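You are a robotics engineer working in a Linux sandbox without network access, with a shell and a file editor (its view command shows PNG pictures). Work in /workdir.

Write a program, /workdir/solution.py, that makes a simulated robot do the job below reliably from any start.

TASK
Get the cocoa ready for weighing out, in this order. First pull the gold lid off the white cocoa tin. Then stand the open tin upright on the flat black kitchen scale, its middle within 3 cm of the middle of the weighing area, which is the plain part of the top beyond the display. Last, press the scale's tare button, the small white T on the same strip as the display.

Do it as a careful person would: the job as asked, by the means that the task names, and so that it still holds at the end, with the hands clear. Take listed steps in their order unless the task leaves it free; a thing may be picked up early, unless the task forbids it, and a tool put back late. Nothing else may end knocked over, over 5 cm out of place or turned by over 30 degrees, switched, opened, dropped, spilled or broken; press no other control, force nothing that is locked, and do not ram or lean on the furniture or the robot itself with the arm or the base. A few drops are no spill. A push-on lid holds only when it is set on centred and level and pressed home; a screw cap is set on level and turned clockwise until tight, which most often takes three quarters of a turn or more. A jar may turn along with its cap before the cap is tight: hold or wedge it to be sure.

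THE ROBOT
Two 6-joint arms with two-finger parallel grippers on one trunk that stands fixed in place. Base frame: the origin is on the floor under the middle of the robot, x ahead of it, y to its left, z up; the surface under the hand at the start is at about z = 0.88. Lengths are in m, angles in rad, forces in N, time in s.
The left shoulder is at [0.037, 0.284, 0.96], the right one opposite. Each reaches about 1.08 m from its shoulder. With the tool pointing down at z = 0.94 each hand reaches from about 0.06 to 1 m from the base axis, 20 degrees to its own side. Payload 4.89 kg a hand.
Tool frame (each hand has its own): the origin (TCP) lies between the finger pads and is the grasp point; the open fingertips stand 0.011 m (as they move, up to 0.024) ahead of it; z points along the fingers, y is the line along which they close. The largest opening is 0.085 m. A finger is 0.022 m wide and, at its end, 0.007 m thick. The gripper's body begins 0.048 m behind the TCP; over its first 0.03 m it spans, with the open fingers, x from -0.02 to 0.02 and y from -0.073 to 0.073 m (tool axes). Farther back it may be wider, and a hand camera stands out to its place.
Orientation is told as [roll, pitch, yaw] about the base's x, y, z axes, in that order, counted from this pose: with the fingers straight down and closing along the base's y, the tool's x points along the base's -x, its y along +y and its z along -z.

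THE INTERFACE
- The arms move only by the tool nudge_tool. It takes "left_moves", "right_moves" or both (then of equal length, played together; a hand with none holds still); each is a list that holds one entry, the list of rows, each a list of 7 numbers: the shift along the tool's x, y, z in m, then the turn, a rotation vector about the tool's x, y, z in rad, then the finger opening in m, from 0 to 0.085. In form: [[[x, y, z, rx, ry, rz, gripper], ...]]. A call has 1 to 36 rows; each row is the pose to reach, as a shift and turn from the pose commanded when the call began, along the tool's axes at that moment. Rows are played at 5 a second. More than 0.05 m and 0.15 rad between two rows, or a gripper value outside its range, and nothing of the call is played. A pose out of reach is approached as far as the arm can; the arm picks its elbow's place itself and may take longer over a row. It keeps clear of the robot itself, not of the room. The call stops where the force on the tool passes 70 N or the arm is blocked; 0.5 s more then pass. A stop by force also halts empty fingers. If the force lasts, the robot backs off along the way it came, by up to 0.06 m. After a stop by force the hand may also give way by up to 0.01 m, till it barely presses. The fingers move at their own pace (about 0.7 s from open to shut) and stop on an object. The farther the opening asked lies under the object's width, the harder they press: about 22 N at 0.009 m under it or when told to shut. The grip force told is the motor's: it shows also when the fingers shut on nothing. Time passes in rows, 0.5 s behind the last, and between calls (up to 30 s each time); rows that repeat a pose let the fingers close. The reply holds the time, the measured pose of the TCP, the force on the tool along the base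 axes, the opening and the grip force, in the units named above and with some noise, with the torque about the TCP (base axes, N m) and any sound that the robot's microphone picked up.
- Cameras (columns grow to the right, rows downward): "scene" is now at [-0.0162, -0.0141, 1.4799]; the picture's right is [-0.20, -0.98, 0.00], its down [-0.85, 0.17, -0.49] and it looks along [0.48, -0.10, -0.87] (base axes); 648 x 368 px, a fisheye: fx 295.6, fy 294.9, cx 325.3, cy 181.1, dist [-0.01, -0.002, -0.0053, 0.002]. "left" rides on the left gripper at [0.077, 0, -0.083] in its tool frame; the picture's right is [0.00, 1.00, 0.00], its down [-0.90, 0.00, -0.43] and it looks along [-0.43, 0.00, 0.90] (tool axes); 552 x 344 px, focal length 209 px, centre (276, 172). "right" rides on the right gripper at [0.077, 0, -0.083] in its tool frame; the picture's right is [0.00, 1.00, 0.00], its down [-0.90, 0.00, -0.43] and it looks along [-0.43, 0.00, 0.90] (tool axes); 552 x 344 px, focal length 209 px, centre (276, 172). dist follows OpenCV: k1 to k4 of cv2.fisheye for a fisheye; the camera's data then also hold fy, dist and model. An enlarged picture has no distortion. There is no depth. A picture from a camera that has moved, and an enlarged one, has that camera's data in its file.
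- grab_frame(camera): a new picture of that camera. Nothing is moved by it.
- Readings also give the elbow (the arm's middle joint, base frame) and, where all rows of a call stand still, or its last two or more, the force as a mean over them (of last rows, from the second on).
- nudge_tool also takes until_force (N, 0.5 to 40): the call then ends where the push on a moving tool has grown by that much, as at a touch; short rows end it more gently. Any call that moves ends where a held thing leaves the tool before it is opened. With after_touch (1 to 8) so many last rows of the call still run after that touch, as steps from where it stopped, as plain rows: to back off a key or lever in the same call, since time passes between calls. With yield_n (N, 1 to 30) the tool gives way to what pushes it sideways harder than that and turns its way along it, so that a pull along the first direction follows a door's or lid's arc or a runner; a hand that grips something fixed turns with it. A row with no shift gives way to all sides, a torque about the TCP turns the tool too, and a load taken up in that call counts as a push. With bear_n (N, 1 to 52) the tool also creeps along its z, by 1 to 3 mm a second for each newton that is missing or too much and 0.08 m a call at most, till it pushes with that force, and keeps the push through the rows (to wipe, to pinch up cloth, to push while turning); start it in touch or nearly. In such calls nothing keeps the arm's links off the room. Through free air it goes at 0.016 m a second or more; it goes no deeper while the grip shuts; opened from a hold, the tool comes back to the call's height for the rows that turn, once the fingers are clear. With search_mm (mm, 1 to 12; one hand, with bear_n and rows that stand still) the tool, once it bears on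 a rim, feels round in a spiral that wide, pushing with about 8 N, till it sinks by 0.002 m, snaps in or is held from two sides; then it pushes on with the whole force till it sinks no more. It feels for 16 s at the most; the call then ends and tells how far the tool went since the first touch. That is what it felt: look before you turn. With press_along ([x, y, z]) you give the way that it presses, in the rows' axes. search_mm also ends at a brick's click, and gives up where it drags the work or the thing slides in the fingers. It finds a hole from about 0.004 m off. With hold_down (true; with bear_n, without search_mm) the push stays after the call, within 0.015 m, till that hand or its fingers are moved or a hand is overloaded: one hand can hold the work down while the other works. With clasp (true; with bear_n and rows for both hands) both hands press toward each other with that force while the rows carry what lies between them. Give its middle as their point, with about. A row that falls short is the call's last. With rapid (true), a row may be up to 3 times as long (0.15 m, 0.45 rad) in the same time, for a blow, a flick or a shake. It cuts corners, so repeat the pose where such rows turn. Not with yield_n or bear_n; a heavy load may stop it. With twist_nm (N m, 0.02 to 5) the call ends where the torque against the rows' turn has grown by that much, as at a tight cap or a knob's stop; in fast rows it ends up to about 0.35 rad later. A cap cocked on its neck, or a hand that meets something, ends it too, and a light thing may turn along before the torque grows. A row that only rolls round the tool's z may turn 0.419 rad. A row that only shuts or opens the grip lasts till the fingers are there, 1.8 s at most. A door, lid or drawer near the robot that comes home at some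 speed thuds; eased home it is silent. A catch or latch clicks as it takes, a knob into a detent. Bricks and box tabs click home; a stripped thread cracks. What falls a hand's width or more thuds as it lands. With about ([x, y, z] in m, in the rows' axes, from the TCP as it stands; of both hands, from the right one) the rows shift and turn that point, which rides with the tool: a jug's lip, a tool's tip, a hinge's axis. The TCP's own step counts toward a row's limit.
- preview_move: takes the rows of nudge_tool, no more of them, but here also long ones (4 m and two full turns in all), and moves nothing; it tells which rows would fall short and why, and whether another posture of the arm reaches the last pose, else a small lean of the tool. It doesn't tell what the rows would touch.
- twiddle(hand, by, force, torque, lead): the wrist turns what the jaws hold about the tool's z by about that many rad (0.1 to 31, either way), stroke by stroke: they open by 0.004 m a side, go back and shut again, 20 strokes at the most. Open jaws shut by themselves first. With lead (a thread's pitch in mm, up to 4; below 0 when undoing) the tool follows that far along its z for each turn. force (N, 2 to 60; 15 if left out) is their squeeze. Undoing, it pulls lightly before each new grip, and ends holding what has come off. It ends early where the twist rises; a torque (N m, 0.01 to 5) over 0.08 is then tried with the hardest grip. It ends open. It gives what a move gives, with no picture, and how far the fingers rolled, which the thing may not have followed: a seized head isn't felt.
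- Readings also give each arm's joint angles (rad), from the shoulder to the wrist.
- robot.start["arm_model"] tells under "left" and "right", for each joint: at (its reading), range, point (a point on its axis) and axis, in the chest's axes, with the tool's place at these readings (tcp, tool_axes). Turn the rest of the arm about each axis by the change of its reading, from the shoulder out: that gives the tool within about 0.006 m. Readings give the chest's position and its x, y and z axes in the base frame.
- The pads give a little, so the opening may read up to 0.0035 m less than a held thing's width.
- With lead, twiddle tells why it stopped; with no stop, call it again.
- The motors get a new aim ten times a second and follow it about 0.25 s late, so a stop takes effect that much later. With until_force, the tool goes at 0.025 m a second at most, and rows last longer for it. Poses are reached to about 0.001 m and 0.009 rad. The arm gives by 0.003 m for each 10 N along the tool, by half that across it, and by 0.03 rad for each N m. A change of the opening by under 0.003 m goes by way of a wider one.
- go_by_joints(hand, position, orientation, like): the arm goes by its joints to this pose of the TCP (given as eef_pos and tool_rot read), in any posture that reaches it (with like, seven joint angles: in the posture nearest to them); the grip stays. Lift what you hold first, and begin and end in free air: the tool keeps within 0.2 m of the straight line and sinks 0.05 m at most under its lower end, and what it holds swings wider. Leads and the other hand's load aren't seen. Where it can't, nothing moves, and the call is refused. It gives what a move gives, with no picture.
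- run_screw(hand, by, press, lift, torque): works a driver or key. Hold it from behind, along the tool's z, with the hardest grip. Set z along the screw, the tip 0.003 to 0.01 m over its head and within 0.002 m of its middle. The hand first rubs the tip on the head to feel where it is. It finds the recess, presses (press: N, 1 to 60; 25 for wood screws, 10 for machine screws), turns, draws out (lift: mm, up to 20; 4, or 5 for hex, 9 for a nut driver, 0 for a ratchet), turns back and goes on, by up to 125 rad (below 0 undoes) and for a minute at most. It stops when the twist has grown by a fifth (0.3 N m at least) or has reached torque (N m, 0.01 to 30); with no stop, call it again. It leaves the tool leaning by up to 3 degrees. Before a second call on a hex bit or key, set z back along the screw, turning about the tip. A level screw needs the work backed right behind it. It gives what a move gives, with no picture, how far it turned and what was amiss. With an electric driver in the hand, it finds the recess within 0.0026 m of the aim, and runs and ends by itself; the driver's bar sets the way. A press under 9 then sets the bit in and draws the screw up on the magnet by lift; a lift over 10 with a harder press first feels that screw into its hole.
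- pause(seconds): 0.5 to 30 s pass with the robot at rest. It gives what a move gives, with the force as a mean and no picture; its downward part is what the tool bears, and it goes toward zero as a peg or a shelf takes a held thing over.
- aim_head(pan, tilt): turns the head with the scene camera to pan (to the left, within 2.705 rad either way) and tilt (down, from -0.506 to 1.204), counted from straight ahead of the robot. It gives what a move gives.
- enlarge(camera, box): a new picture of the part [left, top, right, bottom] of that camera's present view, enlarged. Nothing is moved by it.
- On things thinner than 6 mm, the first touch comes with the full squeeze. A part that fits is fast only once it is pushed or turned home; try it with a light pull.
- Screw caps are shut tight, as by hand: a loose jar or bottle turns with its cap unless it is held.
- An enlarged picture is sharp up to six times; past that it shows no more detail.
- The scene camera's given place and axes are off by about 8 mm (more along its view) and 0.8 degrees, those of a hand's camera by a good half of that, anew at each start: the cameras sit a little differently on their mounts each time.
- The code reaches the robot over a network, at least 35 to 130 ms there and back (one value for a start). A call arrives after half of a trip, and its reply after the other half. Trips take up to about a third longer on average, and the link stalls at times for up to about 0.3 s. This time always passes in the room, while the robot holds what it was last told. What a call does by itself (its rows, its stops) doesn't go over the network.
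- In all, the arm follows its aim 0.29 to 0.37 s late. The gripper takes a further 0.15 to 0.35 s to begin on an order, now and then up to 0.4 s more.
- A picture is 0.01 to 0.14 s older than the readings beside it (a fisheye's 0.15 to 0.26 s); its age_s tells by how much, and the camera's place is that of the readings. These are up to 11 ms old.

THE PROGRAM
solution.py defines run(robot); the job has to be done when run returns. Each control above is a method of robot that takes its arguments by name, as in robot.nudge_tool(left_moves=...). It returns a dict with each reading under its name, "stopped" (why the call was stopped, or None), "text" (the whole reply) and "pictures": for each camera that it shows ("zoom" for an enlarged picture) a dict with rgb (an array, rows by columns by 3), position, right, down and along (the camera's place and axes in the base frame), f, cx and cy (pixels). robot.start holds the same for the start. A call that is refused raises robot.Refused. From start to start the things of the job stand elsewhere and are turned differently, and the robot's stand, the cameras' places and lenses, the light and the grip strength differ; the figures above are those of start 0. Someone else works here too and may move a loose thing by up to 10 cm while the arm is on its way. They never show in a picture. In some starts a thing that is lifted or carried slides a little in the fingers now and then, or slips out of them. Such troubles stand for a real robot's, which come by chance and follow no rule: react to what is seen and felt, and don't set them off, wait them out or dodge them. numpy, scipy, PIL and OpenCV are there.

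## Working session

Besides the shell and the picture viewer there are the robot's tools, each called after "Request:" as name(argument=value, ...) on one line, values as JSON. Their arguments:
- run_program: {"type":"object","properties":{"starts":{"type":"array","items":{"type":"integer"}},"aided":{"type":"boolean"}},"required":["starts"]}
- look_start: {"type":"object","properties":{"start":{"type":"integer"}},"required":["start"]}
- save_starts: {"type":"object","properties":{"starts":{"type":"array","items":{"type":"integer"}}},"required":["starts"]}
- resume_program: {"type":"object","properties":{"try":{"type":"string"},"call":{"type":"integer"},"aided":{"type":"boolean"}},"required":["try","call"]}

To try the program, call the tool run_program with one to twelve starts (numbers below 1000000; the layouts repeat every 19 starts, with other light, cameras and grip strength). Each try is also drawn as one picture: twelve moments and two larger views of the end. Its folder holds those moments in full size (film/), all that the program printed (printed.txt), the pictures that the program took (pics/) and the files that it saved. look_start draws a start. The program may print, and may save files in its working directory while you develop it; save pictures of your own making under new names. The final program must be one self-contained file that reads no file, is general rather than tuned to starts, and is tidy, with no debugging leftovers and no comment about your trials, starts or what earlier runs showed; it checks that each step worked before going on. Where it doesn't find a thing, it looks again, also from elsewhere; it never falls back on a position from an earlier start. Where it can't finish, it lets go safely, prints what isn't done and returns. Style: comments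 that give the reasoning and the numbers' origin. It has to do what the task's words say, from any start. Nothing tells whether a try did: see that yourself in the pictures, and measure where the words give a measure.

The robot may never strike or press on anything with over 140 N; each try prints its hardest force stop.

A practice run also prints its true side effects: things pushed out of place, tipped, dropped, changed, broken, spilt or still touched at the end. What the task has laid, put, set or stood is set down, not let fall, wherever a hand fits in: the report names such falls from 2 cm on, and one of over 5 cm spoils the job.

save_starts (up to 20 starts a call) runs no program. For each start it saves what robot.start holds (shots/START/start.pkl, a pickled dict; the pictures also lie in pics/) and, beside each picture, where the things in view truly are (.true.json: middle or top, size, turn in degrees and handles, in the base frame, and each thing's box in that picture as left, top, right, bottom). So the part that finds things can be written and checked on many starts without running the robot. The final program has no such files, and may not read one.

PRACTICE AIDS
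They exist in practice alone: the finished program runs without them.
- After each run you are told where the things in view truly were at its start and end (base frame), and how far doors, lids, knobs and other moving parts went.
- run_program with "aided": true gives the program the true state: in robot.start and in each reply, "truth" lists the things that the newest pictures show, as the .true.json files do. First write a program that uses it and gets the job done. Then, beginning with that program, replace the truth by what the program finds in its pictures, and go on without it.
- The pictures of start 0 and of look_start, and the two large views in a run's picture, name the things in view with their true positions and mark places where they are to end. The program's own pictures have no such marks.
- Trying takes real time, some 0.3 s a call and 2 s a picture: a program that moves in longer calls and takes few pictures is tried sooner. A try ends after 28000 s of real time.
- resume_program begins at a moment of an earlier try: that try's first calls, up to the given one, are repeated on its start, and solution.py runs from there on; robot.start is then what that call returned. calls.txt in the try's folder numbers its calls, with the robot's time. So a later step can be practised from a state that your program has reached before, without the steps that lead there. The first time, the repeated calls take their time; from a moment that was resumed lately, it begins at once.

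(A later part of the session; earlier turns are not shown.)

View /tmp/sc0.png

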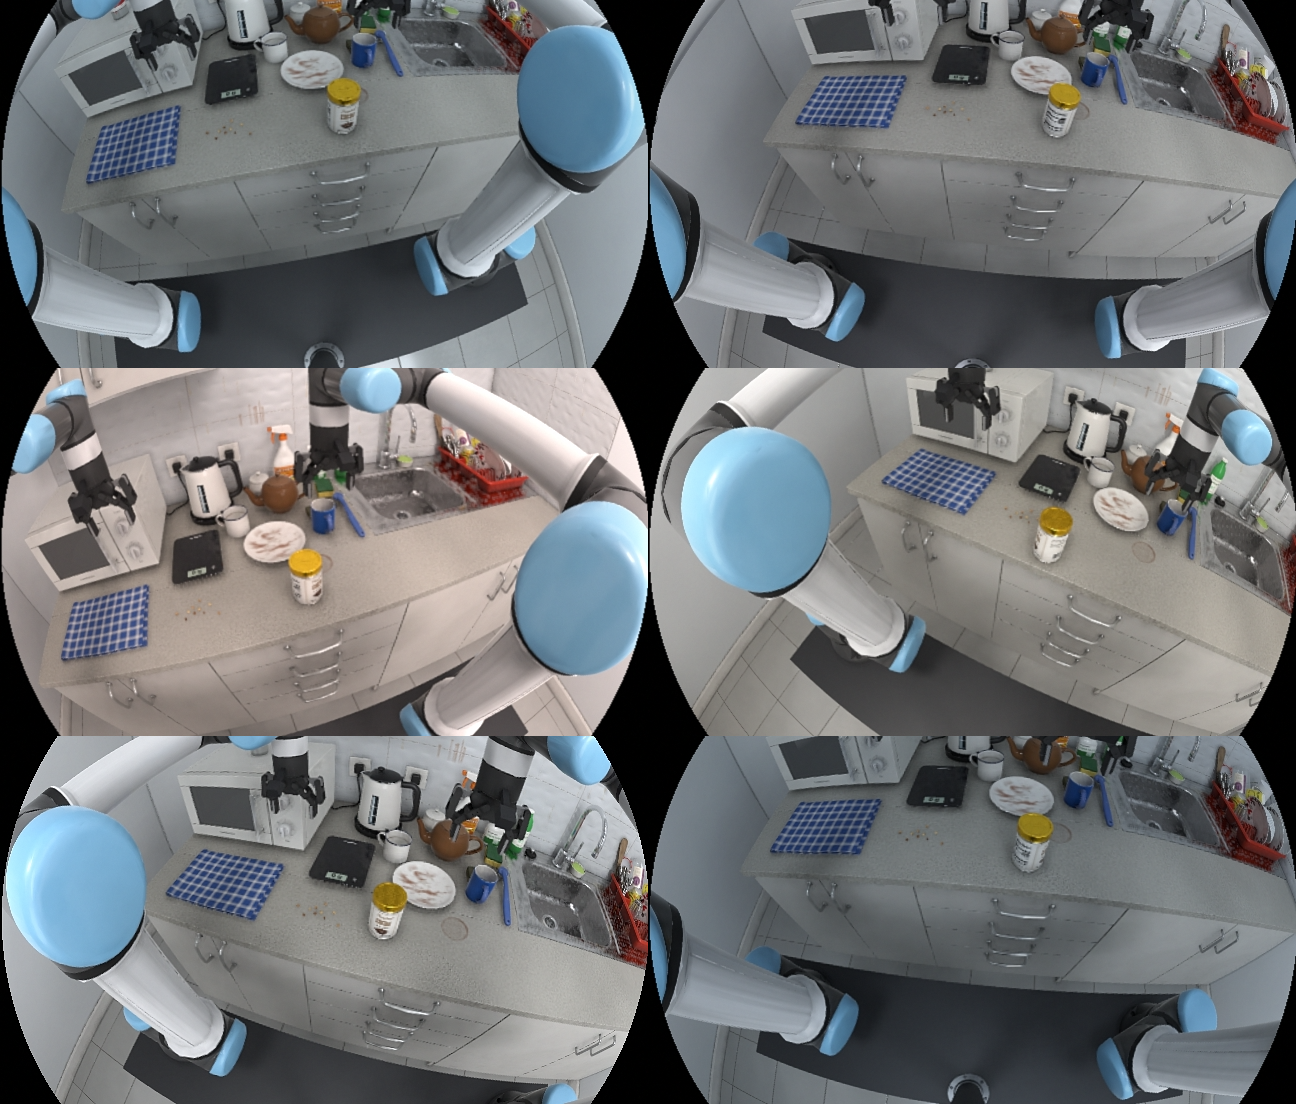

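View /tmp/sc6.png

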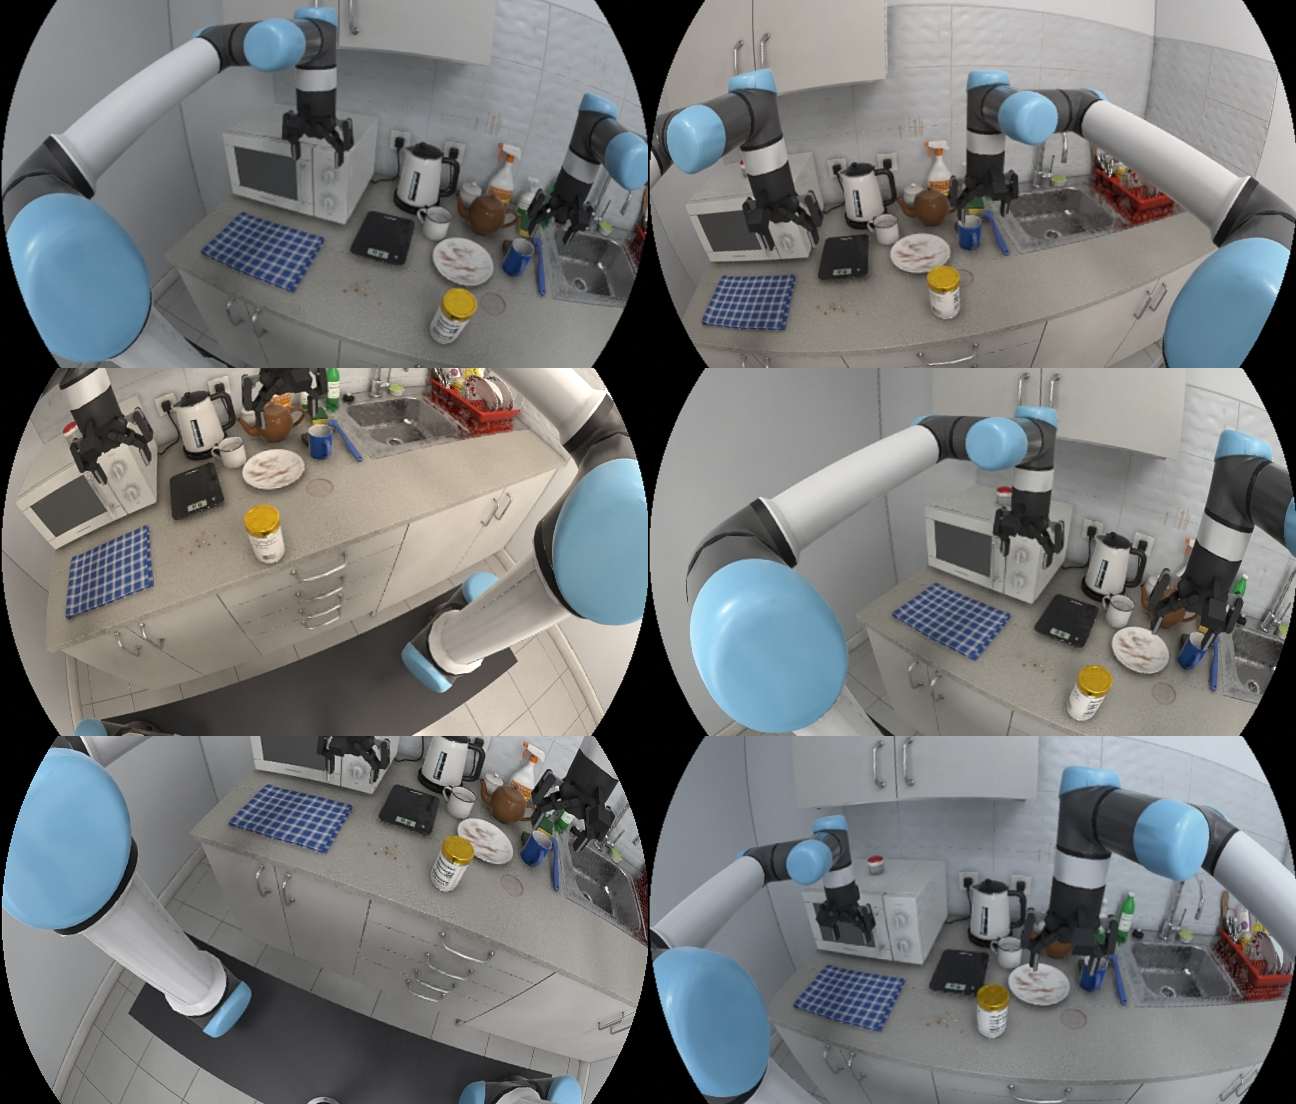

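View /tmp/sc12.png

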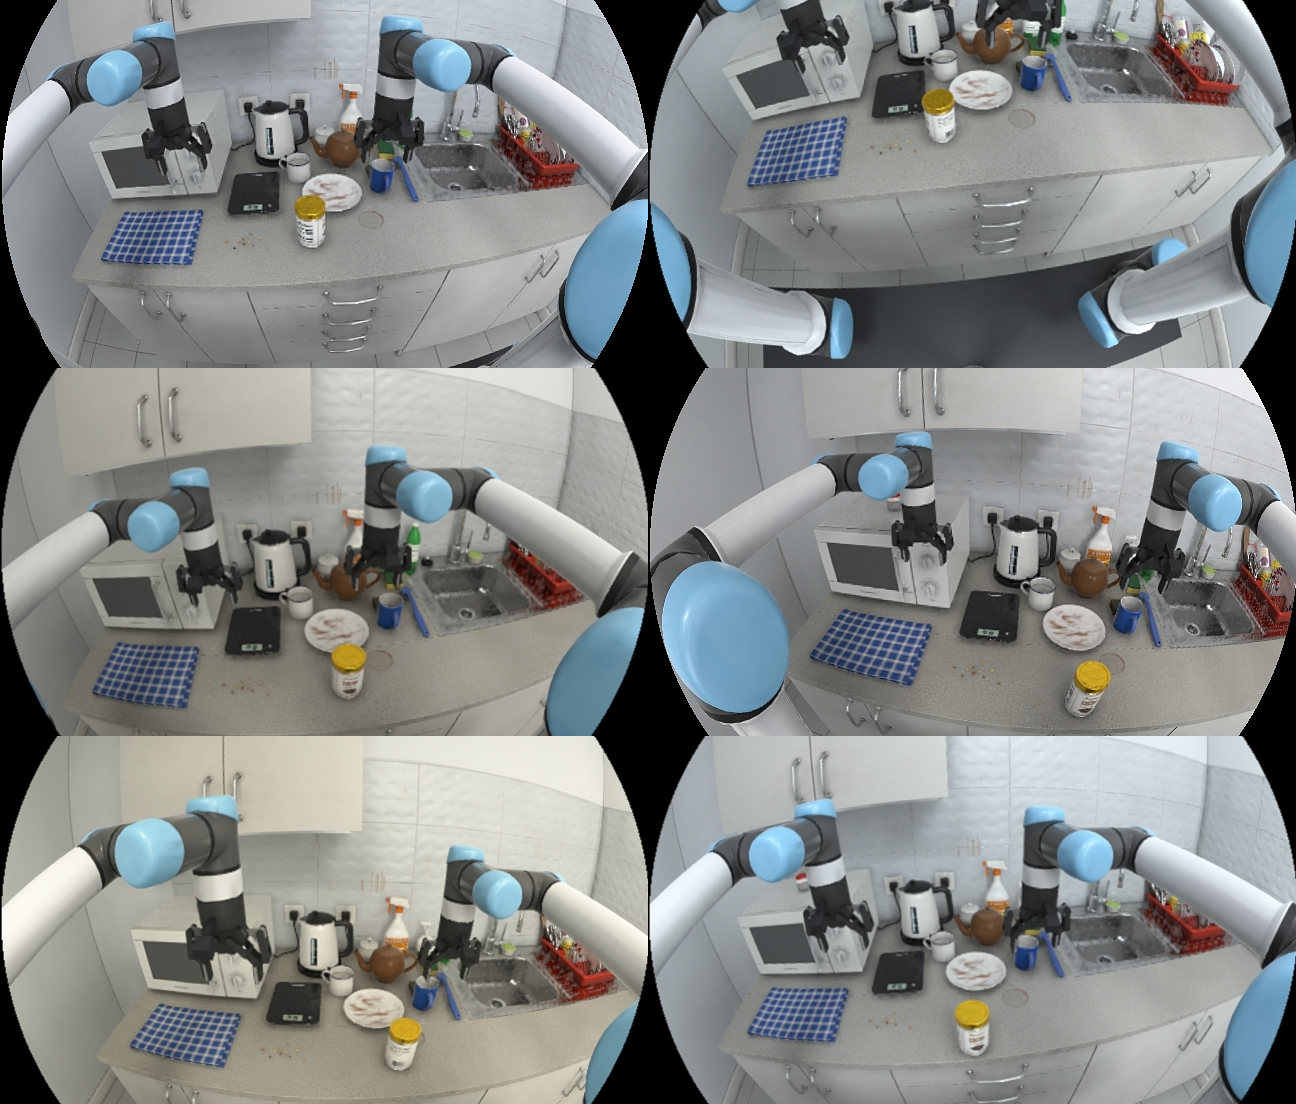

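```bash
mkdir -p /workdir/dev; cd /workdir; cat > dev/lib0.py <<'EOF'
import numpy as np, cv2, time
from scipy.spatial.transform import Rotation as Rot
R0=np.diag([-1.,1.,-1.])
def rpy2R(r): return Rot.from_euler('xyz',r).as_matrix()@R0
def R2rpy(R): return Rot.from_matrix(R@R0).as_euler('xyz')
def toolR(az,down):
    # fingers point along azimuth az, 'down' rad below level; camera on top
    z=np.array([np.cos(az)*np.cos(down),np.sin(az)*np.cos(down),-np.sin(down)])
    y=np.array([np.sin(az),-np.cos(az),0.])
    return np.column_stack([np.cross(y,z),y,z])
class Bot:
    def __init__(s,robot):
        s.r=robot; s.last=robot.start
        s.p={h:np.array(s.last[h+'_eef_pos']) for h in('left','right')}
        s.R={h:rpy2R(s.last[h+'_tool_rot']) for h in('left','right')}
        s.g={h:min(0.085,s.last[h+'_finger_gap']) for h in('left','right')}
    def sync(s,h):
        s.p[h]=np.array(s.last[h+'_eef_pos']); s.R[h]=rpy2R(s.last[h+'_tool_rot'])
    def rows(s,h,p,R,g,step=0.04,rstep=0.12,hold=0):
        d=s.R[h].T@(p-s.p[h]); rv=Rot.from_matrix(s.R[h].T@R).as_rotvec()
        n=max(1,int(np.ceil(max(np.linalg.norm(d)/step,np.linalg.norm(rv)/rstep))))
        rows=[list(map(float,[*(d*k/n),*(rv*k/n),g])) for k in range(1,n+1)]
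        return rows+[rows[-1]]*hold
    def move(s,h,p=None,R=None,g=None,step=0.04,rstep=0.12,hold=0,**kw):
        p=s.p[h] if p is None else np.array(p,float); R=s.R[h] if R is None else R; g=s.g[h] if g is None else g
        rows=s.rows(h,p,R,g,step,rstep,hold)
        s.last=s.r.nudge_tool(**{h+'_moves':[rows]},**kw)
        s.g[h]=g
        if s.last['stopped']: s.sync(h)
        else: s.p[h]=p; s.R[h]=R
        s.show(h)
        return s.last
    def show(s,h):
        l=s.last
        print(h,'t',l['time'],'pos',l[h+'_eef_pos'],'rot',l[h+'_tool_rot'],'F',l[h+'_ft_force'],'T',l[h+'_torque'],'gap',l[h+'_finger_gap'],'gf',l[h+'_gripper_force'],'q',l[h+'_joint angles'],'stop',l['stopped'])
def truth(d,name):
    for t in d['truth']:
        if t['name']==name: return t
EOF
cat dev/lib0.py > solution.py; cat >> solution.py <<'EOF'
def run(robot):
    b=Bot(robot)
    print(robot.start.keys()); print(type(robot.start['truth']))
    tin=np.array([0.488,-0.166])
    r=robot.aim_head(pan=-0.15,tilt=0.75); print(r['text']); print(r['pictures'].keys())
    r=robot.grab_frame(camera='scene'); print(r['text'])
    r=robot.enlarge(camera='scene',box=[310,130,418,230]); print(r['text'], {k:v for k,v in r['pictures']['zoom'].items() if k!='rgb'}, r['pictures']['zoom']['rgb'].shape)
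    r=b.move('right',[tin[0]+0.04,tin[1],1.08]); print(r['text']); print(r['pictures'].keys())
    r=robot.enlarge(camera='right',box=[176,60,376,260]); print(r['text'], {k:v for k,v in r['pictures']['zoom'].items() if k!='rgb'}, r['pictures']['zoom']['rgb'].shape)
    b.move('left',[0.70,0.12,1.03])
    r=robot.enlarge(camera='left',box=[126,40,426,260])
    b.move('left',[0.52,0.2,1.15])
    b.move('right',[0.5,-0.4,1.15])
    print(robot.preview_move(left_moves=[b.rows('left',np.array([0.488,-0.02,0.99]),toolR(-np.pi/2,0.2),0.085,1,1)])['text'])
EOF
```

```text
(no output)
```

Request:
run_program(starts=[0], aided=true)

```text
start 0: the program ran to its end; ended at 9 s after 10 calls; force stops 0; side effects: none; picture: runs/002_start0/film.png
truly, at the start (base frame, m): cocoa tin middle [0.488, -0.166, 0.943], turned -83.0 degrees; kitchen scale pan top [0.768, 0.135, 0.898], turned -90.0 degrees; kitchen scale tare button middle [0.664, 0.08, 0.899], slid to -0.0 (shut 0.0, open 0.002); lid middle [0.488, -0.166, 1.0], turned -83.0 degrees; microwave power dial middle [0.741, 0.326, 1.074], turned to 180.0 degrees (shut 0.0, open 180.0); mug middle [0.73, -0.3, 0.927], turned 180.0 degrees; microwave timer dial middle [0.741, 0.326, 0.977], turned to 0.0 degrees (shut 0.0, open 300.0); used plate middle [0.72, -0.125, 0.89], turned -90.0 degrees; kitchen scale middle [0.75, 0.135, 0.889], turned -90.0 degrees; worn sponge middle [0.832, -0.315, 0.892]; dish brush middle [0.778, -0.405, 0.9], turned 0.0 degrees; tea towel middle [0.563, 0.47, 0.883], its own corners [[0.449, 0.303, 0.881], [0.454, 0.305, 0.883], [0.453, 0.311, 0.884], [0.453, 0.316, 0.886]], 27% lying open; teapot lid middle [0.925, -0.194, 1.009], turned -90.0 degrees;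 top drawer middle [0.612, -0.149, 0.761], slid to 0.0 (shut 0.0, open 0.475); teapot middle [0.925, -0.19, 0.939], turned -90.0 degrees; used cup middle [0.845, -0.005, 0.92], turned 70.0 degrees
truly, at the end (base frame, m): cocoa tin middle [0.488, -0.166, 0.943], turned -83.0 degrees; kitchen scale pan top [0.768, 0.135, 0.898], turned -90.0 degrees; kitchen scale tare button middle [0.664, 0.08, 0.899], slid to -0.0 (shut 0.0, open 0.002); microwave power dial middle [0.741, 0.326, 1.074], turned to 180.0 degrees (shut 0.0, open 180.0); lid middle [0.488, -0.166, 1.0], turned -83.0 degrees; microwave timer dial middle [0.741, 0.326, 0.977], turned to 0.0 degrees (shut 0.0, open 300.0); mug middle [0.73, -0.3, 0.927], turned 180.0 degrees; kitchen scale middle [0.75, 0.135, 0.889], turned -90.0 degrees; tea towel middle [0.563, 0.47, 0.883], its own corners [[0.449, 0.303, 0.881], [0.454, 0.305, 0.883], [0.453, 0.311, 0.884], [0.453, 0.316, 0.886]], 27% lying open; dish brush middle [0.778, -0.405, 0.9], turned 0.0 degrees; worn sponge middle [0.832, -0.315, 0.892]; used plate middle [0.72, -0.125, 0.89], turned -90.0 degrees
truly, parts that move: kitchen scale tare button slides from 0 (shut) to 2 (open) mm: -0 at the start, -0 to -0 on the way, -0 at the end; microwave power dial turns from 0 (shut) to 180 (open) degrees: 180 at the start, 180 to 180 on the way, 180 at the end; microwave timer dial turns from 0 (shut) to 300 (open) degrees: 0 at the start, 0 to 0 on the way, 0 at the end; top drawer slides from 0 (shut) to 475 (open) mm: 0 at the start, 0 to 0 on the way, 0 at the end; kettle switch turns from 0 (shut) to 14 (open) degrees: 0 at the start, 0 to 0 on the way, 0 at the end; kettle lid turns from 0 (shut) to 82 (open) degrees: -0 at the start,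 -0 to -0 on the way, -0 at the end
_torque: [0.0, -0.04, -0.01]
right_finger_gap: 0.0852
right_gripper_force: 0.2
right_joint angles: [0.052, 0.051, 0.0, 1.527, 1.58, 1.571, 0.052]
right_elbow: [0.0827, -0.4099, 1.3883]
chest position: [0.0, -0.0, 0.96]
chest axes: [[1.0, 0.0, 0.0], [0.0, 1.0, 0.0], [0.0, 0.0, 1.0]]
head pan, tilt: [-0.15, 0.749]
dict_keys([])
taken
5.76 times; it has an f, cx and cy of its own {'position': array([ 0.0036, -0.0136,  1.5049]), 'right': array([-0.1499, -0.9887,  0.    ]), 'down': array([-0.6732,  0.102 , -0.7324]), 'along': array([ 0.7241, -0.1098, -0.6809]), 'f': 1702.2, 'cx': 88.8, 'cy': 330.7, 'age_s': 0.174} (648, 648, 3)
right t 2.8 pos [0.5273, -0.1658, 1.0798] rot [-0.004, 0.0, 0.0] F [0.0, 0.1, -0.6] T [0.03, -0.01, -0.01] gap 0.0852 gf 0.1 q [0.244, 0.066, 0.0, 1.663, 1.728, 1.574, 0.246] stop None
time: 2.8
left_eef_pos: [0.5212, 0.2059, 1.1565]
left_tool_rot: [0.0, 0.0, 0.0]
left_ft_force: [0.3, -0.1, 0.1]
left_torque: [-0.03, 0.0, 0.02]
left_finger_gap: 0.0852
left_gripper_force: 0.0
left_joint angles: [0.168, -0.003, 0.0, 1.539, 1.536, 1.571, 0.168]
left_elbow: [0.057, 0.4104, 1.3861]
right_eef_pos: [0.5273, -0.1658, 1.0798]
right_tool_rot: [-0.004, 0.0, 0.0]
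right_ft_force: [0.0, 0.1, -0.6]
right_torque: [0.03, -0.01, -0.01]
right_finger_gap: 0.0852
right_gripper_force: 0.1
right_joint angles: [0.244, 0.066, 0.0, 1.663, 1.728, 1.574, 0.246]
right_elbow: [0.0846, -0.4082, 1.3847]
right joints allow a turn about the tool's z of: [2.793, -3.316]
chest position: [-0.0001, -0.0, 0.96]
chest axes: [[1.0, 0.0, 0.0001], [0.0, 1.0, 0.0], [-0.0001, 0.0, 1.0]]
head pan, tilt: [-0.15, 0.749]
dict_keys([])
1.72 times; it has an f, cx and cy of its own {'position': array([ 0.4503, -0.1646,  1.1631]), 'right': array([-6.0e-04,  1.0e+00, -1.6e-03]), 'down': array([0.9026, 0.0014, 0.4305]), 'along': array([ 0.4305, -0.0012, -0.9026]), 'f': 358.9, 'cx': 276.0, 'cy': 192.6, 'age_s': 0.084} (344, 552, 3)
left t 4.8 pos [0.7, 0.1192, 1.0301] rot [0.002, 0.002, 0.0] F [-0.5, -0.3, 0.1] T [0.02, 0.01, 0.01] gap 0.0852 gf 0.0 q [0.25, 0.51, 0.0, 1.211, 1.719, 1.571, 0.248] stop None
left t 6.8 pos [0.5188, 0.1996, 1.1489] rot [-0.002, -0.003, 0.0] F [-1.4, -0.2, 0.8] T [-0.06, -0.01, -0.01] gap 0.0852 gf 0.0 q [0.18, -0.003, 0.0, 1.56, 1.559, 1.569, 0.18] stop None
right t 8.9 pos [0.4993, -0.4005, 1.1501] rot [0.003, -0.002, 0.0] F [0.8, 0.0, -0.4] T [0.0, 0.02, 0.0] gap 0.0852 gf 0.0 q [-0.267, -0.175, 0.0, 1.71, 1.536, 1.567, -0.267] stop None
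every row is in reach
```

```bash
cd /workdir; ls runs/* runs/002_start0/*; cat runs/002_start0/calls.txt; head -5 runs/002_start0/printed.txt
```

```text
runs/002_start0/calls.txt
runs/002_start0/film.png
runs/002_start0/printed.txt
runs/002_start0/solution.py

runs/002_start0:
calls.txt
film
film.png
pics
printed.txt
solution.py

runs/002_start0/film:
00_0s.png
01_0s.png
02_1s.png
03_1s.png
04_1s.png
05_1s.png
06_7s.png
07_7s.png
08_7s.png
09_7s.png
10_9s.png
11_9s.png

runs/002_start0/pics:
000_left.json
000_left.png
000_right.json
000_right.png
000_scene.json
000_scene.png
002_scene.json
002_scene.png
003_zoom.json
003_zoom.png
005_zoom.json
005_zoom.png
007_zoom.json
007_zoom.png
1 1.3 s aim_head
2 1.4 s grab_frame
3 1.5 s enlarge
4 2.8 s nudge_tool
5 2.9 s enlarge
6 4.8 s nudge_tool
7 4.9 s enlarge
8 6.8 s nudge_tool
9 8.9 s nudge_tool
10 9.0 s preview_move
dict_keys(['stopped', 'text', 'time', 'left_eef_pos', 'left_tool_rot', 'left_ft_force', 'left_torque', 'left_finger_gap', 'left_gripper_force', 'left_joint angles', 'left_elbow', 'right_eef_pos', 'right_tool_rot', 'right_ft_force', 'right_torque', 'right_finger_gap', 'right_gripper_force', 'right_joint angles', 'right_elbow', 'chest position', 'chest axes', 'head pan, tilt', 'truth', 'pictures', 'arm_model'])
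<class 'list'>
time: 1.3
left_eef_pos: [0.5213, 0.206, 1.1564]
left_tool_rot: [0.0, 0.0, 0.0]
```

View /workdir/runs/002_start0/pics/003_zoom.png

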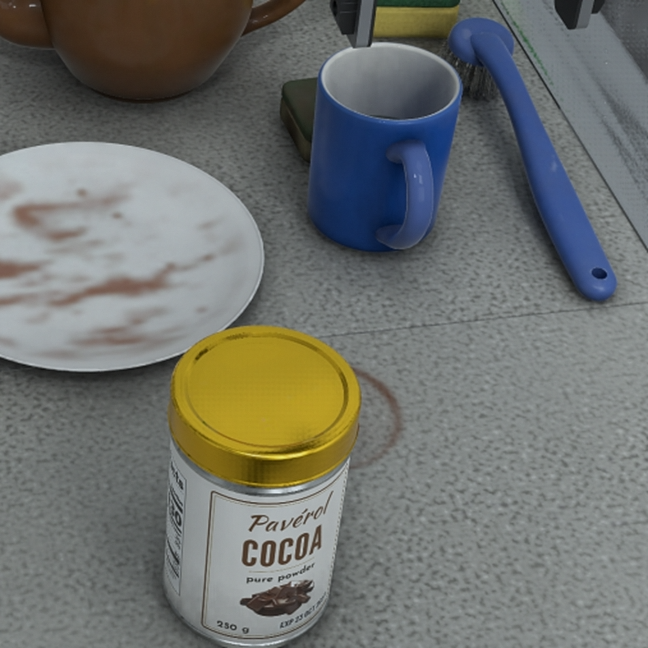

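View /workdir/runs/002_start0/pics/005_zoom.png

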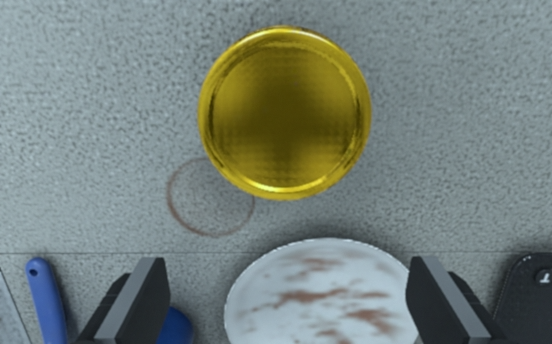

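View /workdir/runs/002_start0/pics/007_zoom.png

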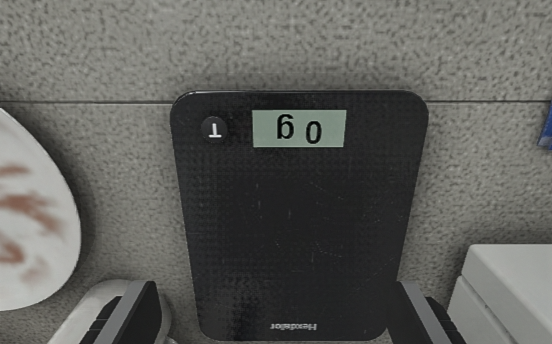

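View /workdir/runs/002_start0/film.png

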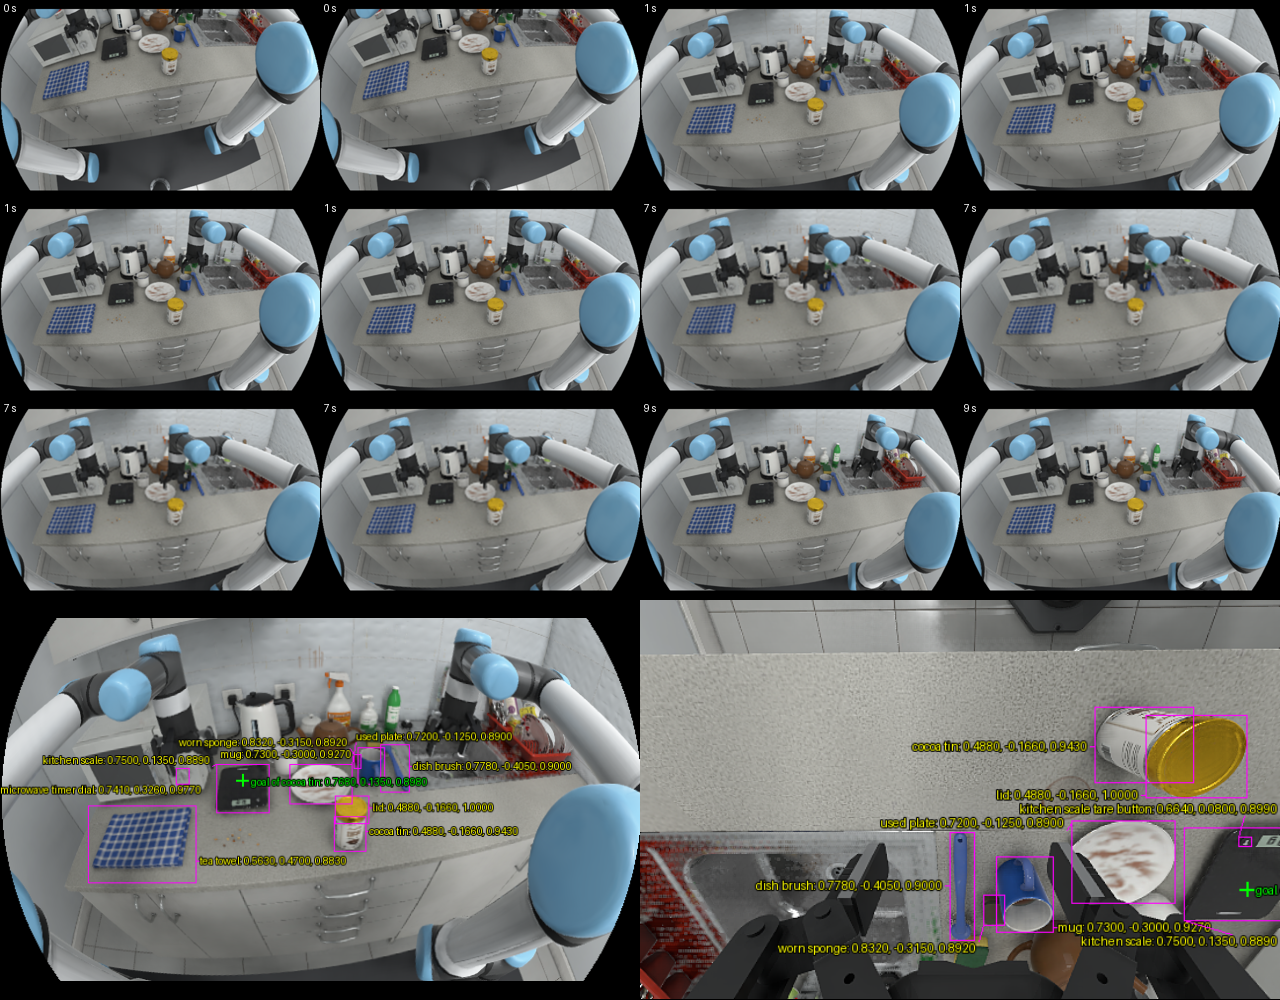

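```bash
cd /workdir; cat > dev/m1.py <<'EOF'
import numpy as np, cv2, json
from PIL import Image
def load(p):
    c=json.load(open(p+'.json')); c={k:(np.array(v) if isinstance(v,list) else v) for k,v in c.items()}
    c['rgb']=np.array(Image.open(p+'.png').convert('RGB')); return c
def onz(c,uv,z):
    uv=np.atleast_2d(uv).astype(float)
    d=c['along']+((uv[:,:1]-c['cx'])*c['right']+(uv[:,1:]-c['cy'])*c['down'])/c['f']
    return c['position']+d*((z-c['position'][2])/d[:,2:])
c=load('runs/002_start0/pics/005_zoom')
hsv=cv2.cvtColor(c['rgb'],cv2.COLOR_RGB2HSV)
m=((hsv[...,0]>18)&(hsv[...,0]<35)&(hsv[...,1]>120)).astype(np.uint8)
cs,_=cv2.findContours(m,cv2.RETR_EXTERNAL,cv2.CHAIN_APPROX_NONE)
k=max(cs,key=cv2.contourArea)[:,0]
for z in(1.009,1.007,1.005):
    P=onz(c,k+.5,z)[:,:2]
    A=np.c_[2*P,np.ones(len(P))]; s=np.linalg.lstsq(A,(P**2).sum(1),rcond=None)[0]
    r=np.sqrt(s[2]+s[:2]@s[:2]); print(z,s[:2],2*r,np.std(np.linalg.norm(P-s[:2],axis=1)))
c=load('runs/002_start0/pics/007_zoom')
print(onz(c,[[215,130],[252,110],[347,110],[345,147],[253,147],[200,130],[228,130],[170,115],[428,115],[300,91],[295,341]],0.899))
EOF
python3 dev/m1.py
```

```text
1.009 [ 0.48997055 -0.16118762] 0.07484921270856662 0.00021540579212937647
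1.007 [ 0.49048542 -0.16114334] 0.07582064960289778 0.00021820145458400846
1.005 [ 0.49100029 -0.16109905] 0.07679208649723887 0.00022099711703864116
[[0.67078021 0.0799693  0.899     ]
 [0.65811842 0.10448064 0.899     ]
 [0.65810753 0.16485812 0.899     ]
 [0.68206952 0.16576698 0.899     ]
 [0.68207096 0.10440156 0.899     ]
 [0.67078116 0.07019425 0.899     ]
 [0.67077938 0.08844203 0.899     ]
 [0.66123077 0.05197322 0.899     ]
 [0.66120437 0.21699712 0.899     ]
 [0.64666803 0.13461624 0.899     ]
 [0.86011211 0.13691829 0.899     ]]
```

```bash
cd /workdir; cat > dev/kin.py <<'EOF'
import numpy as np, pickle
from scipy.spatial.transform import Rotation as Rot
from scipy.optimize import least_squares
exec(open('/workdir/dev/lib0.py').read())
M=pickle.load(open('/workdir/shots/0/start.pkl','rb'))['arm_model']
def fk(h,q):
    m=M[h]; R=np.eye(3); t=np.array([0,0,0.96]); pts=[]
    for i in range(7):
        pt=np.array(m['point'][i]); pts.append(R@pt+t)
        Ri=Rot.from_rotvec(np.array(m['axis'][i])*(q[i]-m['at'][i])).as_matrix()
        t=t+R@(pt-Ri@pt); R=R@Ri
    return R@np.array(m['tcp'])+t, R@np.array(m['tool_axes']).T, np.array(pts)
def ik(h,p,R,q0):
    def f(x):
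        q=np.insert(x,2,0); a,b,_=fk(h,q); return np.r_[a-p,0.3*Rot.from_matrix(b@R.T).as_rotvec()]
    s=least_squares(f,np.delete(q0,2)); return np.insert(s.x,2,0),s.cost
if __name__=='__main__':
    np.set_printoptions(precision=2,suppress=True,linewidth=200)
    q0=np.array([0.3,0,0,2.2,0.8,-1.0,0])
    for tin in [(0.404,-0.173),(0.419,-0.096),(0.45,0.038),(0.493,0.092),(0.585,-0.04),(0.555,-0.174),(0.40,0.15),(0.5,-0.27),(0.768,0.135),(0.818,0.085),(0.718,0.185)]:
        for az in(-20,-40,-60,-80):
            R=toolR(np.radians(az),np.radians(8))
            out=[]
            for back in(0,0.09):
                p=np.r_[tin,0.945]-back*R[:,2]
                q,c=ik('left',p,R,q0); _,_,pts=fk('left',q)
                out.append(f'{q} c{c:.0e} w2 {pts[6]} sh-w2 {np.linalg.norm(pts[6]-pts[1]):.2f}')
            print(tin,az,' | '.join(out))
EOF
python3 dev/kin.py
```

```text
(0.404, -0.173) -20 [ 1.08  0.55  0.    1.7   0.49 -2.3   0.13] c2e-21 w2 [ 0.27 -0.12  0.96] sh-w2 0.58 | [ 1.22  0.45  0.    1.82  0.49 -2.43  0.16] c8e-21 w2 [ 0.19 -0.09  0.98] sh-w2 0.53
(0.404, -0.173) -40 [ 0.93  0.43  0.    1.9   0.61 -1.8   0.03] c7e-28 w2 [ 0.3  -0.08  0.96] sh-w2 0.54 | [ 0.99  0.26  0.    2.11  0.65 -1.86  0.04] c6e-28 w2 [ 0.23 -0.03  0.98] sh-w2 0.47
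(0.404, -0.173) -60 [ 0.74  0.39  0.    1.96  0.63 -1.27 -0.04] c1e-18 w2 [ 0.33 -0.05  0.96] sh-w2 0.52 | [ 0.66  0.19  0.    2.21  0.67 -1.19 -0.06] c2e-19 w2 [0.29 0.03 0.98] sh-w2 0.42
(0.404, -0.173) -80 [ 0.58  0.44  0.    1.88  0.55 -0.76 -0.15] c3e-23 w2 [ 0.38 -0.03  0.96] sh-w2 0.52 | [ 0.41  0.29  0.    2.08  0.54 -0.59 -0.21] c2e-17 w2 [0.36 0.05 0.98] sh-w2 0.43
(0.419, -0.096) -20 [ 0.97  0.41  0.    1.93  0.6  -2.19  0.1 ] c2e-28 w2 [ 0.29 -0.05  0.96] sh-w2 0.52 | [ 1.11  0.3   0.    2.06  0.59 -2.32  0.13] c4e-20 w2 [ 0.2  -0.02  0.98] sh-w2 0.46
(0.419, -0.096) -40 [ 0.78  0.3   0.    2.09  0.68 -1.65  0.01] c3e-19 w2 [ 0.31 -0.01  0.96] sh-w2 0.48 | [ 0.8   0.11  0.    2.3   0.7  -1.68  0.01] c9e-29 w2 [0.24 0.05 0.98] sh-w2 0.39
(0.419, -0.096) -60 [ 0.56  0.28  0.    2.12  0.68 -1.09 -0.07] c9e-24 w2 [0.35 0.03 0.96] sh-w2 0.46 | [ 0.41  0.07  0.    2.35  0.68 -0.94 -0.1 ] c2e-21 w2 [0.3  0.1  0.98] sh-w2 0.36
(0.419, -0.096) -80 [ 0.4   0.37  0.    2.    0.55 -0.59 -0.21] c4e-18 w2 [0.39 0.04 0.96] sh-w2 0.46 | [ 0.18  0.25  0.    2.15  0.44 -0.38 -0.36] c2e-22 w2 [0.38 0.13 0.98] sh-w2 0.38
(0.45, 0.038) -20 [ 0.67  0.18  0.    2.26  0.73 -1.88  0.05] c1e-29 w2 [0.32 0.09 0.96] sh-w2 0.41 | [ 0.78  0.01  0.    2.41  0.7  -2.    0.06] c2e-21 w2 [0.23 0.12 0.98] sh-w2 0.34
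(0.45, 0.038) -40 [ 0.38  0.11  0.    2.36  0.74 -1.26 -0.05] c2e-22 w2 [0.34 0.13 0.96] sh-w2 0.37 | [ 0.23 -0.18  0.    2.58  0.67 -1.11 -0.07] c9e-25 w2 [0.27 0.19 0.98] sh-w2 0.27
(0.45, 0.038) -60 [ 0.14  0.16  0.    2.3   0.66 -0.68 -0.18] c8e-21 w2 [0.38 0.16 0.96] sh-w2 0.36 | [-0.17 -0.02  0.    2.46  0.49 -0.38 -0.36] c1e-21 w2 [0.34 0.24 0.98] sh-w2 0.26
(0.45, 0.038) -80 [ 0.03  0.37  0.    2.06  0.26 -0.25 -0.58] c2e-22 w2 [0.43 0.18 0.96] sh-w2 0.38 | [-0.23  0.11  0.    2.58  2.28  0.15  1.16] c2e-17 w2 [0.41 0.26 0.98] sh-w2 0.32
(0.493, 0.092) -20 [ 0.44  0.14  0.    2.32  0.74 -1.66  0.01] c7e-18 w2 [0.36 0.14 0.96] sh-w2 0.39 | [ 0.48 -0.09  0.    2.5   0.7  -1.7   0.02] c1e-28 w2 [0.28 0.17 0.98] sh-w2 0.31
(0.493, 0.092) -40 [ 0.15  0.1   0.    2.36  0.73 -1.03 -0.08] c1e-22 w2 [0.39 0.18 0.96] sh-w2 0.36 | [-0.1  -0.18  0.    2.58  0.63 -0.78 -0.14] c4e-16 w2 [0.32 0.24 0.98] sh-w2 0.25
(0.493, 0.092) -60 [-0.04  0.21  0.    2.24  0.58 -0.5  -0.26] c6e-17 w2 [0.42 0.21 0.96] sh-w2 0.36 | [-0.36  0.15  0.    2.34  0.22 -0.22 -0.69] c2e-21 w2 [0.38 0.29 0.98] sh-w2 0.27
(0.493, 0.092) -80 [-0.11  0.55  0.    1.91 -0.26 -0.15 -1.13] c7e-20 w2 [0.47 0.23 0.96] sh-w2 0.40 | [-0.35  0.12  0.    2.37  1.59  0.23  0.66] c3e-17 w2 [0.45 0.32 0.98] sh-w2 0.35
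(0.585, -0.04) -20 [ 0.62  0.46  0.    1.85  0.59 -1.84  0.04] c3e-16 w2 [0.45 0.01 0.96] sh-w2 0.56 | [ 0.68  0.29  0.    2.06  0.64 -1.9   0.05] c5e-19 w2 [0.37 0.04 0.98] sh-w2 0.48
(0.585, -0.04) -40 [ 0.43  0.41  0.    1.92  0.62 -1.31 -0.04] c9e-21 w2 [0.48 0.05 0.96] sh-w2 0.53 | [ 0.37  0.21  0.    2.17  0.67 -1.24 -0.05] c1e-26 w2 [0.41 0.11 0.98] sh-w2 0.44
(0.585, -0.04) -60 [ 0.27  0.46  0.    1.85  0.55 -0.81 -0.14] c5e-21 w2 [0.51 0.08 0.96] sh-w2 0.53 | [ 0.11  0.3   0.    2.06  0.56 -0.65 -0.19] c5e-19 w2 [0.47 0.16 0.98] sh-w2 0.44
(0.585, -0.04) -80 [ 0.18  0.61  0.    1.62  0.27 -0.38 -0.36] c6e-19 w2 [0.56 0.1  0.96] sh-w2 0.56 | [ 0.    0.57  0.    1.69  0.02 -0.23 -0.66] c3e-28 w2 [0.55 0.19 0.98] sh-w2 0.50
(0.555, -0.174) -20 [ 0.85  0.65  0.    1.53  0.44 -2.07  0.08] c3e-20 w2 [ 0.42 -0.13  0.96] sh-w2 0.65 | [ 0.94  0.51  0.    1.73  0.5  -2.15  0.09] c1e-23 w2 [ 0.34 -0.1   0.98] sh-w2 0.58
(0.555, -0.174) -40 [ 0.7   0.56  0.    1.67  0.52 -1.58  0.  ] c8e-26 w2 [ 0.45 -0.08  0.96] sh-w2 0.62 | [ 0.7   0.38  0.    1.93  0.6  -1.58  0.  ] c3e-17 w2 [ 0.38 -0.03  0.98] sh-w2 0.53
(0.555, -0.174) -60 [ 0.55  0.57  0.    1.67  0.5  -1.08 -0.08] c5e-16 w2 [ 0.48 -0.05  0.96] sh-w2 0.61 | [ 0.45  0.38  0.    1.93  0.57 -0.98 -0.09] c4e-23 w2 [0.44 0.03 0.98] sh-w2 0.52
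(0.555, -0.174) -80 [ 0.43  0.66  0.    1.5   0.35 -0.62 -0.2 ] c1e-29 w2 [ 0.53 -0.04  0.96] sh-w2 0.62 | [ 0.29  0.53  0.    1.69  0.35 -0.48 -0.27] c1e-28 w2 [0.52 0.05 0.98] sh-w2 0.55
(0.4, 0.15) -20 [ 0.37 -0.14  0.    2.6   0.74 -1.59  0.  ] c2e-28 w2 [0.27 0.2  0.96] sh-w2 0.27 | [ 0.39 -0.51  0.    2.74  0.52 -1.61  0.01] c1e-21 w2 [0.18 0.23 0.98] sh-w2 0.19
(0.4, 0.15) -40 [-0.12 -0.22  0.    2.66  0.66 -0.76 -0.15] c4e-28 w2 [0.29 0.24 0.96] sh-w2 0.22 | [-1.01  0.96  0.    2.96  0.02 -0.21 -2.34] c4e-04 w2 [0.25 0.28 0.98] sh-w2 0.10
(0.4, 0.15) -60 [-0.35  0.08  0.    2.48  0.31 -0.22 -0.67] c1e-17 w2 [0.33 0.27 0.96] sh-w2 0.22 | [-0.95 -0.59  0.    2.78  0.94  0.45  0.3 ] c1e-16 w2 [0.29 0.35 0.98] sh-w2 0.11
(0.4, 0.15) -80 [-0.35 -0.02  0.    2.58  1.67  0.22  0.67] c3e-17 w2 [0.38 0.29 0.96] sh-w2 0.27 | [-0.67 -0.07  0.    2.5   1.15  0.52  0.25] c3e-18 w2 [0.36 0.38 0.98] sh-w2 0.22
(0.5, -0.27) -20 [ 1.02  0.79  0.    1.27  0.31 -2.24  0.11] c9e-25 w2 [ 0.37 -0.22  0.96] sh-w2 0.71 | [ 1.12  0.66  0.    1.46  0.36 -2.33  0.13] c6e-29 w2 [ 0.28 -0.19  0.98] sh-w2 0.65
(0.5, -0.27) -40 [ 0.9   0.67  0.    1.48  0.44 -1.77  0.03] c6e-19 w2 [ 0.39 -0.18  0.96] sh-w2 0.68 | [ 0.93  0.5   0.    1.74  0.53 -1.8   0.03] c6e-24 w2 [ 0.32 -0.12  0.98] sh-w2 0.59
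(0.5, -0.27) -60 [ 0.75  0.64  0.    1.53  0.46 -1.28 -0.04] c5e-23 w2 [ 0.43 -0.15  0.96] sh-w2 0.66 | [ 0.7   0.45  0.    1.82  0.55 -1.22 -0.05] c1e-16 w2 [ 0.39 -0.07  0.98] sh-w2 0.57
(0.5, -0.27) -80 [ 0.63  0.7   0.    1.42  0.36 -0.81 -0.13] c3e-25 w2 [ 0.48 -0.13  0.96] sh-w2 0.66 | [ 0.51  0.55  0.    1.67  0.42 -0.69 -0.17] c3e-18 w2 [ 0.46 -0.04  0.98] sh-w2 0.58
(0.768, 0.135) -20 [ 0.14  0.54  0.    1.72  0.54 -1.36 -0.03] c7e-29 w2 [0.64 0.18 0.96] sh-w2 0.60 | [ 0.09  0.34  0.    1.99  0.61 -1.32 -0.04] c5e-17 w2 [0.55 0.21 0.98] sh-w2 0.51
(0.768, 0.135) -40 [-0.01  0.58  0.    1.65  0.47 -0.87 -0.12] c1e-26 w2 [0.66 0.23 0.96] sh-w2 0.60 | [-0.13  0.41  0.    1.89  0.52 -0.75 -0.15] c5e-27 w2 [0.59 0.28 0.98] sh-w2 0.51
(0.768, 0.135) -60 [-0.1   0.71  0.    1.42  0.23 -0.45 -0.3 ] c9e-28 w2 [0.7  0.26 0.96] sh-w2 0.62 | [-0.25  0.63  0.    1.55  0.13 -0.31 -0.46] c7e-23 w2 [0.65 0.33 0.98] sh-w2 0.56
(0.768, 0.135) -80 [-0.13  1.12  0.    0.81 -0.9  -0.15 -1.25] c4e-28 w2 [0.74 0.27 0.96] sh-w2 0.67 | [-0.27  0.65  0.    1.63  1.7   0.17  0.99] c1e-22 w2 [0.73 0.36 0.98] sh-w2 0.64
(0.818, 0.085) -20 [ 0.21  0.66  0.    1.49  0.45 -1.44 -0.02] c8e-27 w2 [0.69 0.13 0.96] sh-w2 0.67 | [ 0.19  0.47  0.    1.78  0.54 -1.41 -0.02] c8e-17 w2 [0.6  0.16 0.98] sh-w2 0.58
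(0.818, 0.085) -40 [ 0.08  0.7   0.    1.44  0.39 -0.96 -0.1 ] c7e-25 w2 [0.71 0.18 0.96] sh-w2 0.67 | [-0.02  0.52  0.    1.71  0.47 -0.86 -0.12] c1e-27 w2 [0.64 0.23 0.98] sh-w2 0.58
(0.818, 0.085) -60 [-0.01  0.83  0.    1.2   0.18 -0.53 -0.24] c1e-27 w2 [0.75 0.21 0.96] sh-w2 0.69 | [-0.14  0.71  0.    1.39  0.17 -0.4  -0.33] c2e-24 w2 [0.7  0.28 0.98] sh-w2 0.62
(0.818, 0.085) -80 [-0.05  1.71  0.   -0.52 -1.22 -0.19 -0.84] c5e-19 w2 [0.79 0.22 0.96] sh-w2 0.73 | [-0.18  0.79  0.    1.53  2.31  0.14  1.56] c4e-23 w2 [0.78 0.31 0.98] sh-w2 0.69
(0.718, 0.185) -20 [ 0.04  0.41  0.    1.92  0.62 -1.27 -0.04] c5e-29 w2 [0.59 0.23 0.96] sh-w2 0.53 | [-0.03  0.22  0.    2.17  0.66 -1.19 -0.06] c9e-17 w2 [0.5  0.26 0.98] sh-w2 0.44
(0.718, 0.185) -40 [-0.11  0.47  0.    1.84  0.53 -0.77 -0.15] c2e-26 w2 [0.61 0.28 0.96] sh-w2 0.53 | [-0.28  0.31  0.    2.04  0.54 -0.61 -0.2 ] c8e-26 w2 [0.54 0.33 0.98] sh-w2 0.45
(0.718, 0.185) -60 [-0.2   0.62  0.    1.59  0.22 -0.35 -0.39] c1e-20 w2 [0.65 0.31 0.96] sh-w2 0.56 | [-0.37  0.6   0.    1.65 -0.08 -0.2  -0.75] c6e-18 w2 [0.6  0.38 0.98] sh-w2 0.50
(0.718, 0.185) -80 [-0.22  1.06  0.    1.1  -1.3  -0.15 -1.89] c5e-19 w2 [0.69 0.32 0.96] sh-w2 0.60 | [-0.37  0.57  0.    1.68  1.31  0.24  0.61] c5e-29 w2 [0.68 0.41 0.98] sh-w2 0.58
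```

```bash
cd /workdir; cat dev/lib0.py > solution.py; cat >> solution.py <<'EOF'
def run(robot):
    b=Bot(robot)
    def tr(*names):
        r=robot.grab_frame(camera='scene')
        for n in names: print('   truth',truth(r,n))
        return r
    robot.aim_head(pan=0.0,tilt=0.8)
    r=tr('cocoa tin')
    tin=np.array(truth(r,'cocoa tin')['centre'][:2])
    pan=np.array(truth(r,'kitchen scale pan')['top']); btn=np.array(truth(r,'kitchen scale tare button')['centre'])
    az=np.clip(np.arctan2(tin[1]-0.42,tin[0]-0.06)+0.35,-0.75,-0.33)
    RL=toolR(az,np.radians(8)); u=np.array([np.cos(az),np.sin(az),0])
    RR=rpy2R([0,0,az+np.pi])
    G=np.r_[tin,0.94]
    b.move('right',[tin[0],tin[1],1.15],RR)
    stage=G-0.1*u+[0,0,0.15]
    b.last=robot.go_by_joints(hand='left',position=list(stage),orientation=list(R2rpy(RL)),like=[0.6,0.1,0,2.0,0.6,-1.6,0]); b.sync('left'); b.show('left'); print(b.last['text'])
    tr('cocoa tin')
    b.move('left',G-0.1*u,RL)
    robot.grab_frame(camera='left')
    b.move('left',G,RL,step=0.02)
    robot.grab_frame(camera='left')
    b.move('left',g=0.0,hold=2)
    tr('cocoa tin','lid')
    b.move('right',[tin[0],tin[1],1.05])
    robot.grab_frame(camera='right')
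    b.move('right',[tin[0],tin[1],1.007],step=0.01)
    b.move('right',g=0.0,hold=2)
    robot.grab_frame(camera='right');robot.grab_frame(camera='left')
    tr('cocoa tin','lid')
    for k in range(10):
        r=b.move('right',b.p['right']+[0,0,0.003],hold=2); print('    left F',r['left_ft_force'],r['left_eef_pos'],[l for l in r['text'].split('\n') if 'sound' in l or 'hear' in l])
    b.move('right',b.p['right']+[0,0,0.04],hold=2)
    robot.grab_frame(camera='right');robot.grab_frame(camera='left')
    tr('cocoa tin','lid')
EOF
```

```text
(no output)
```

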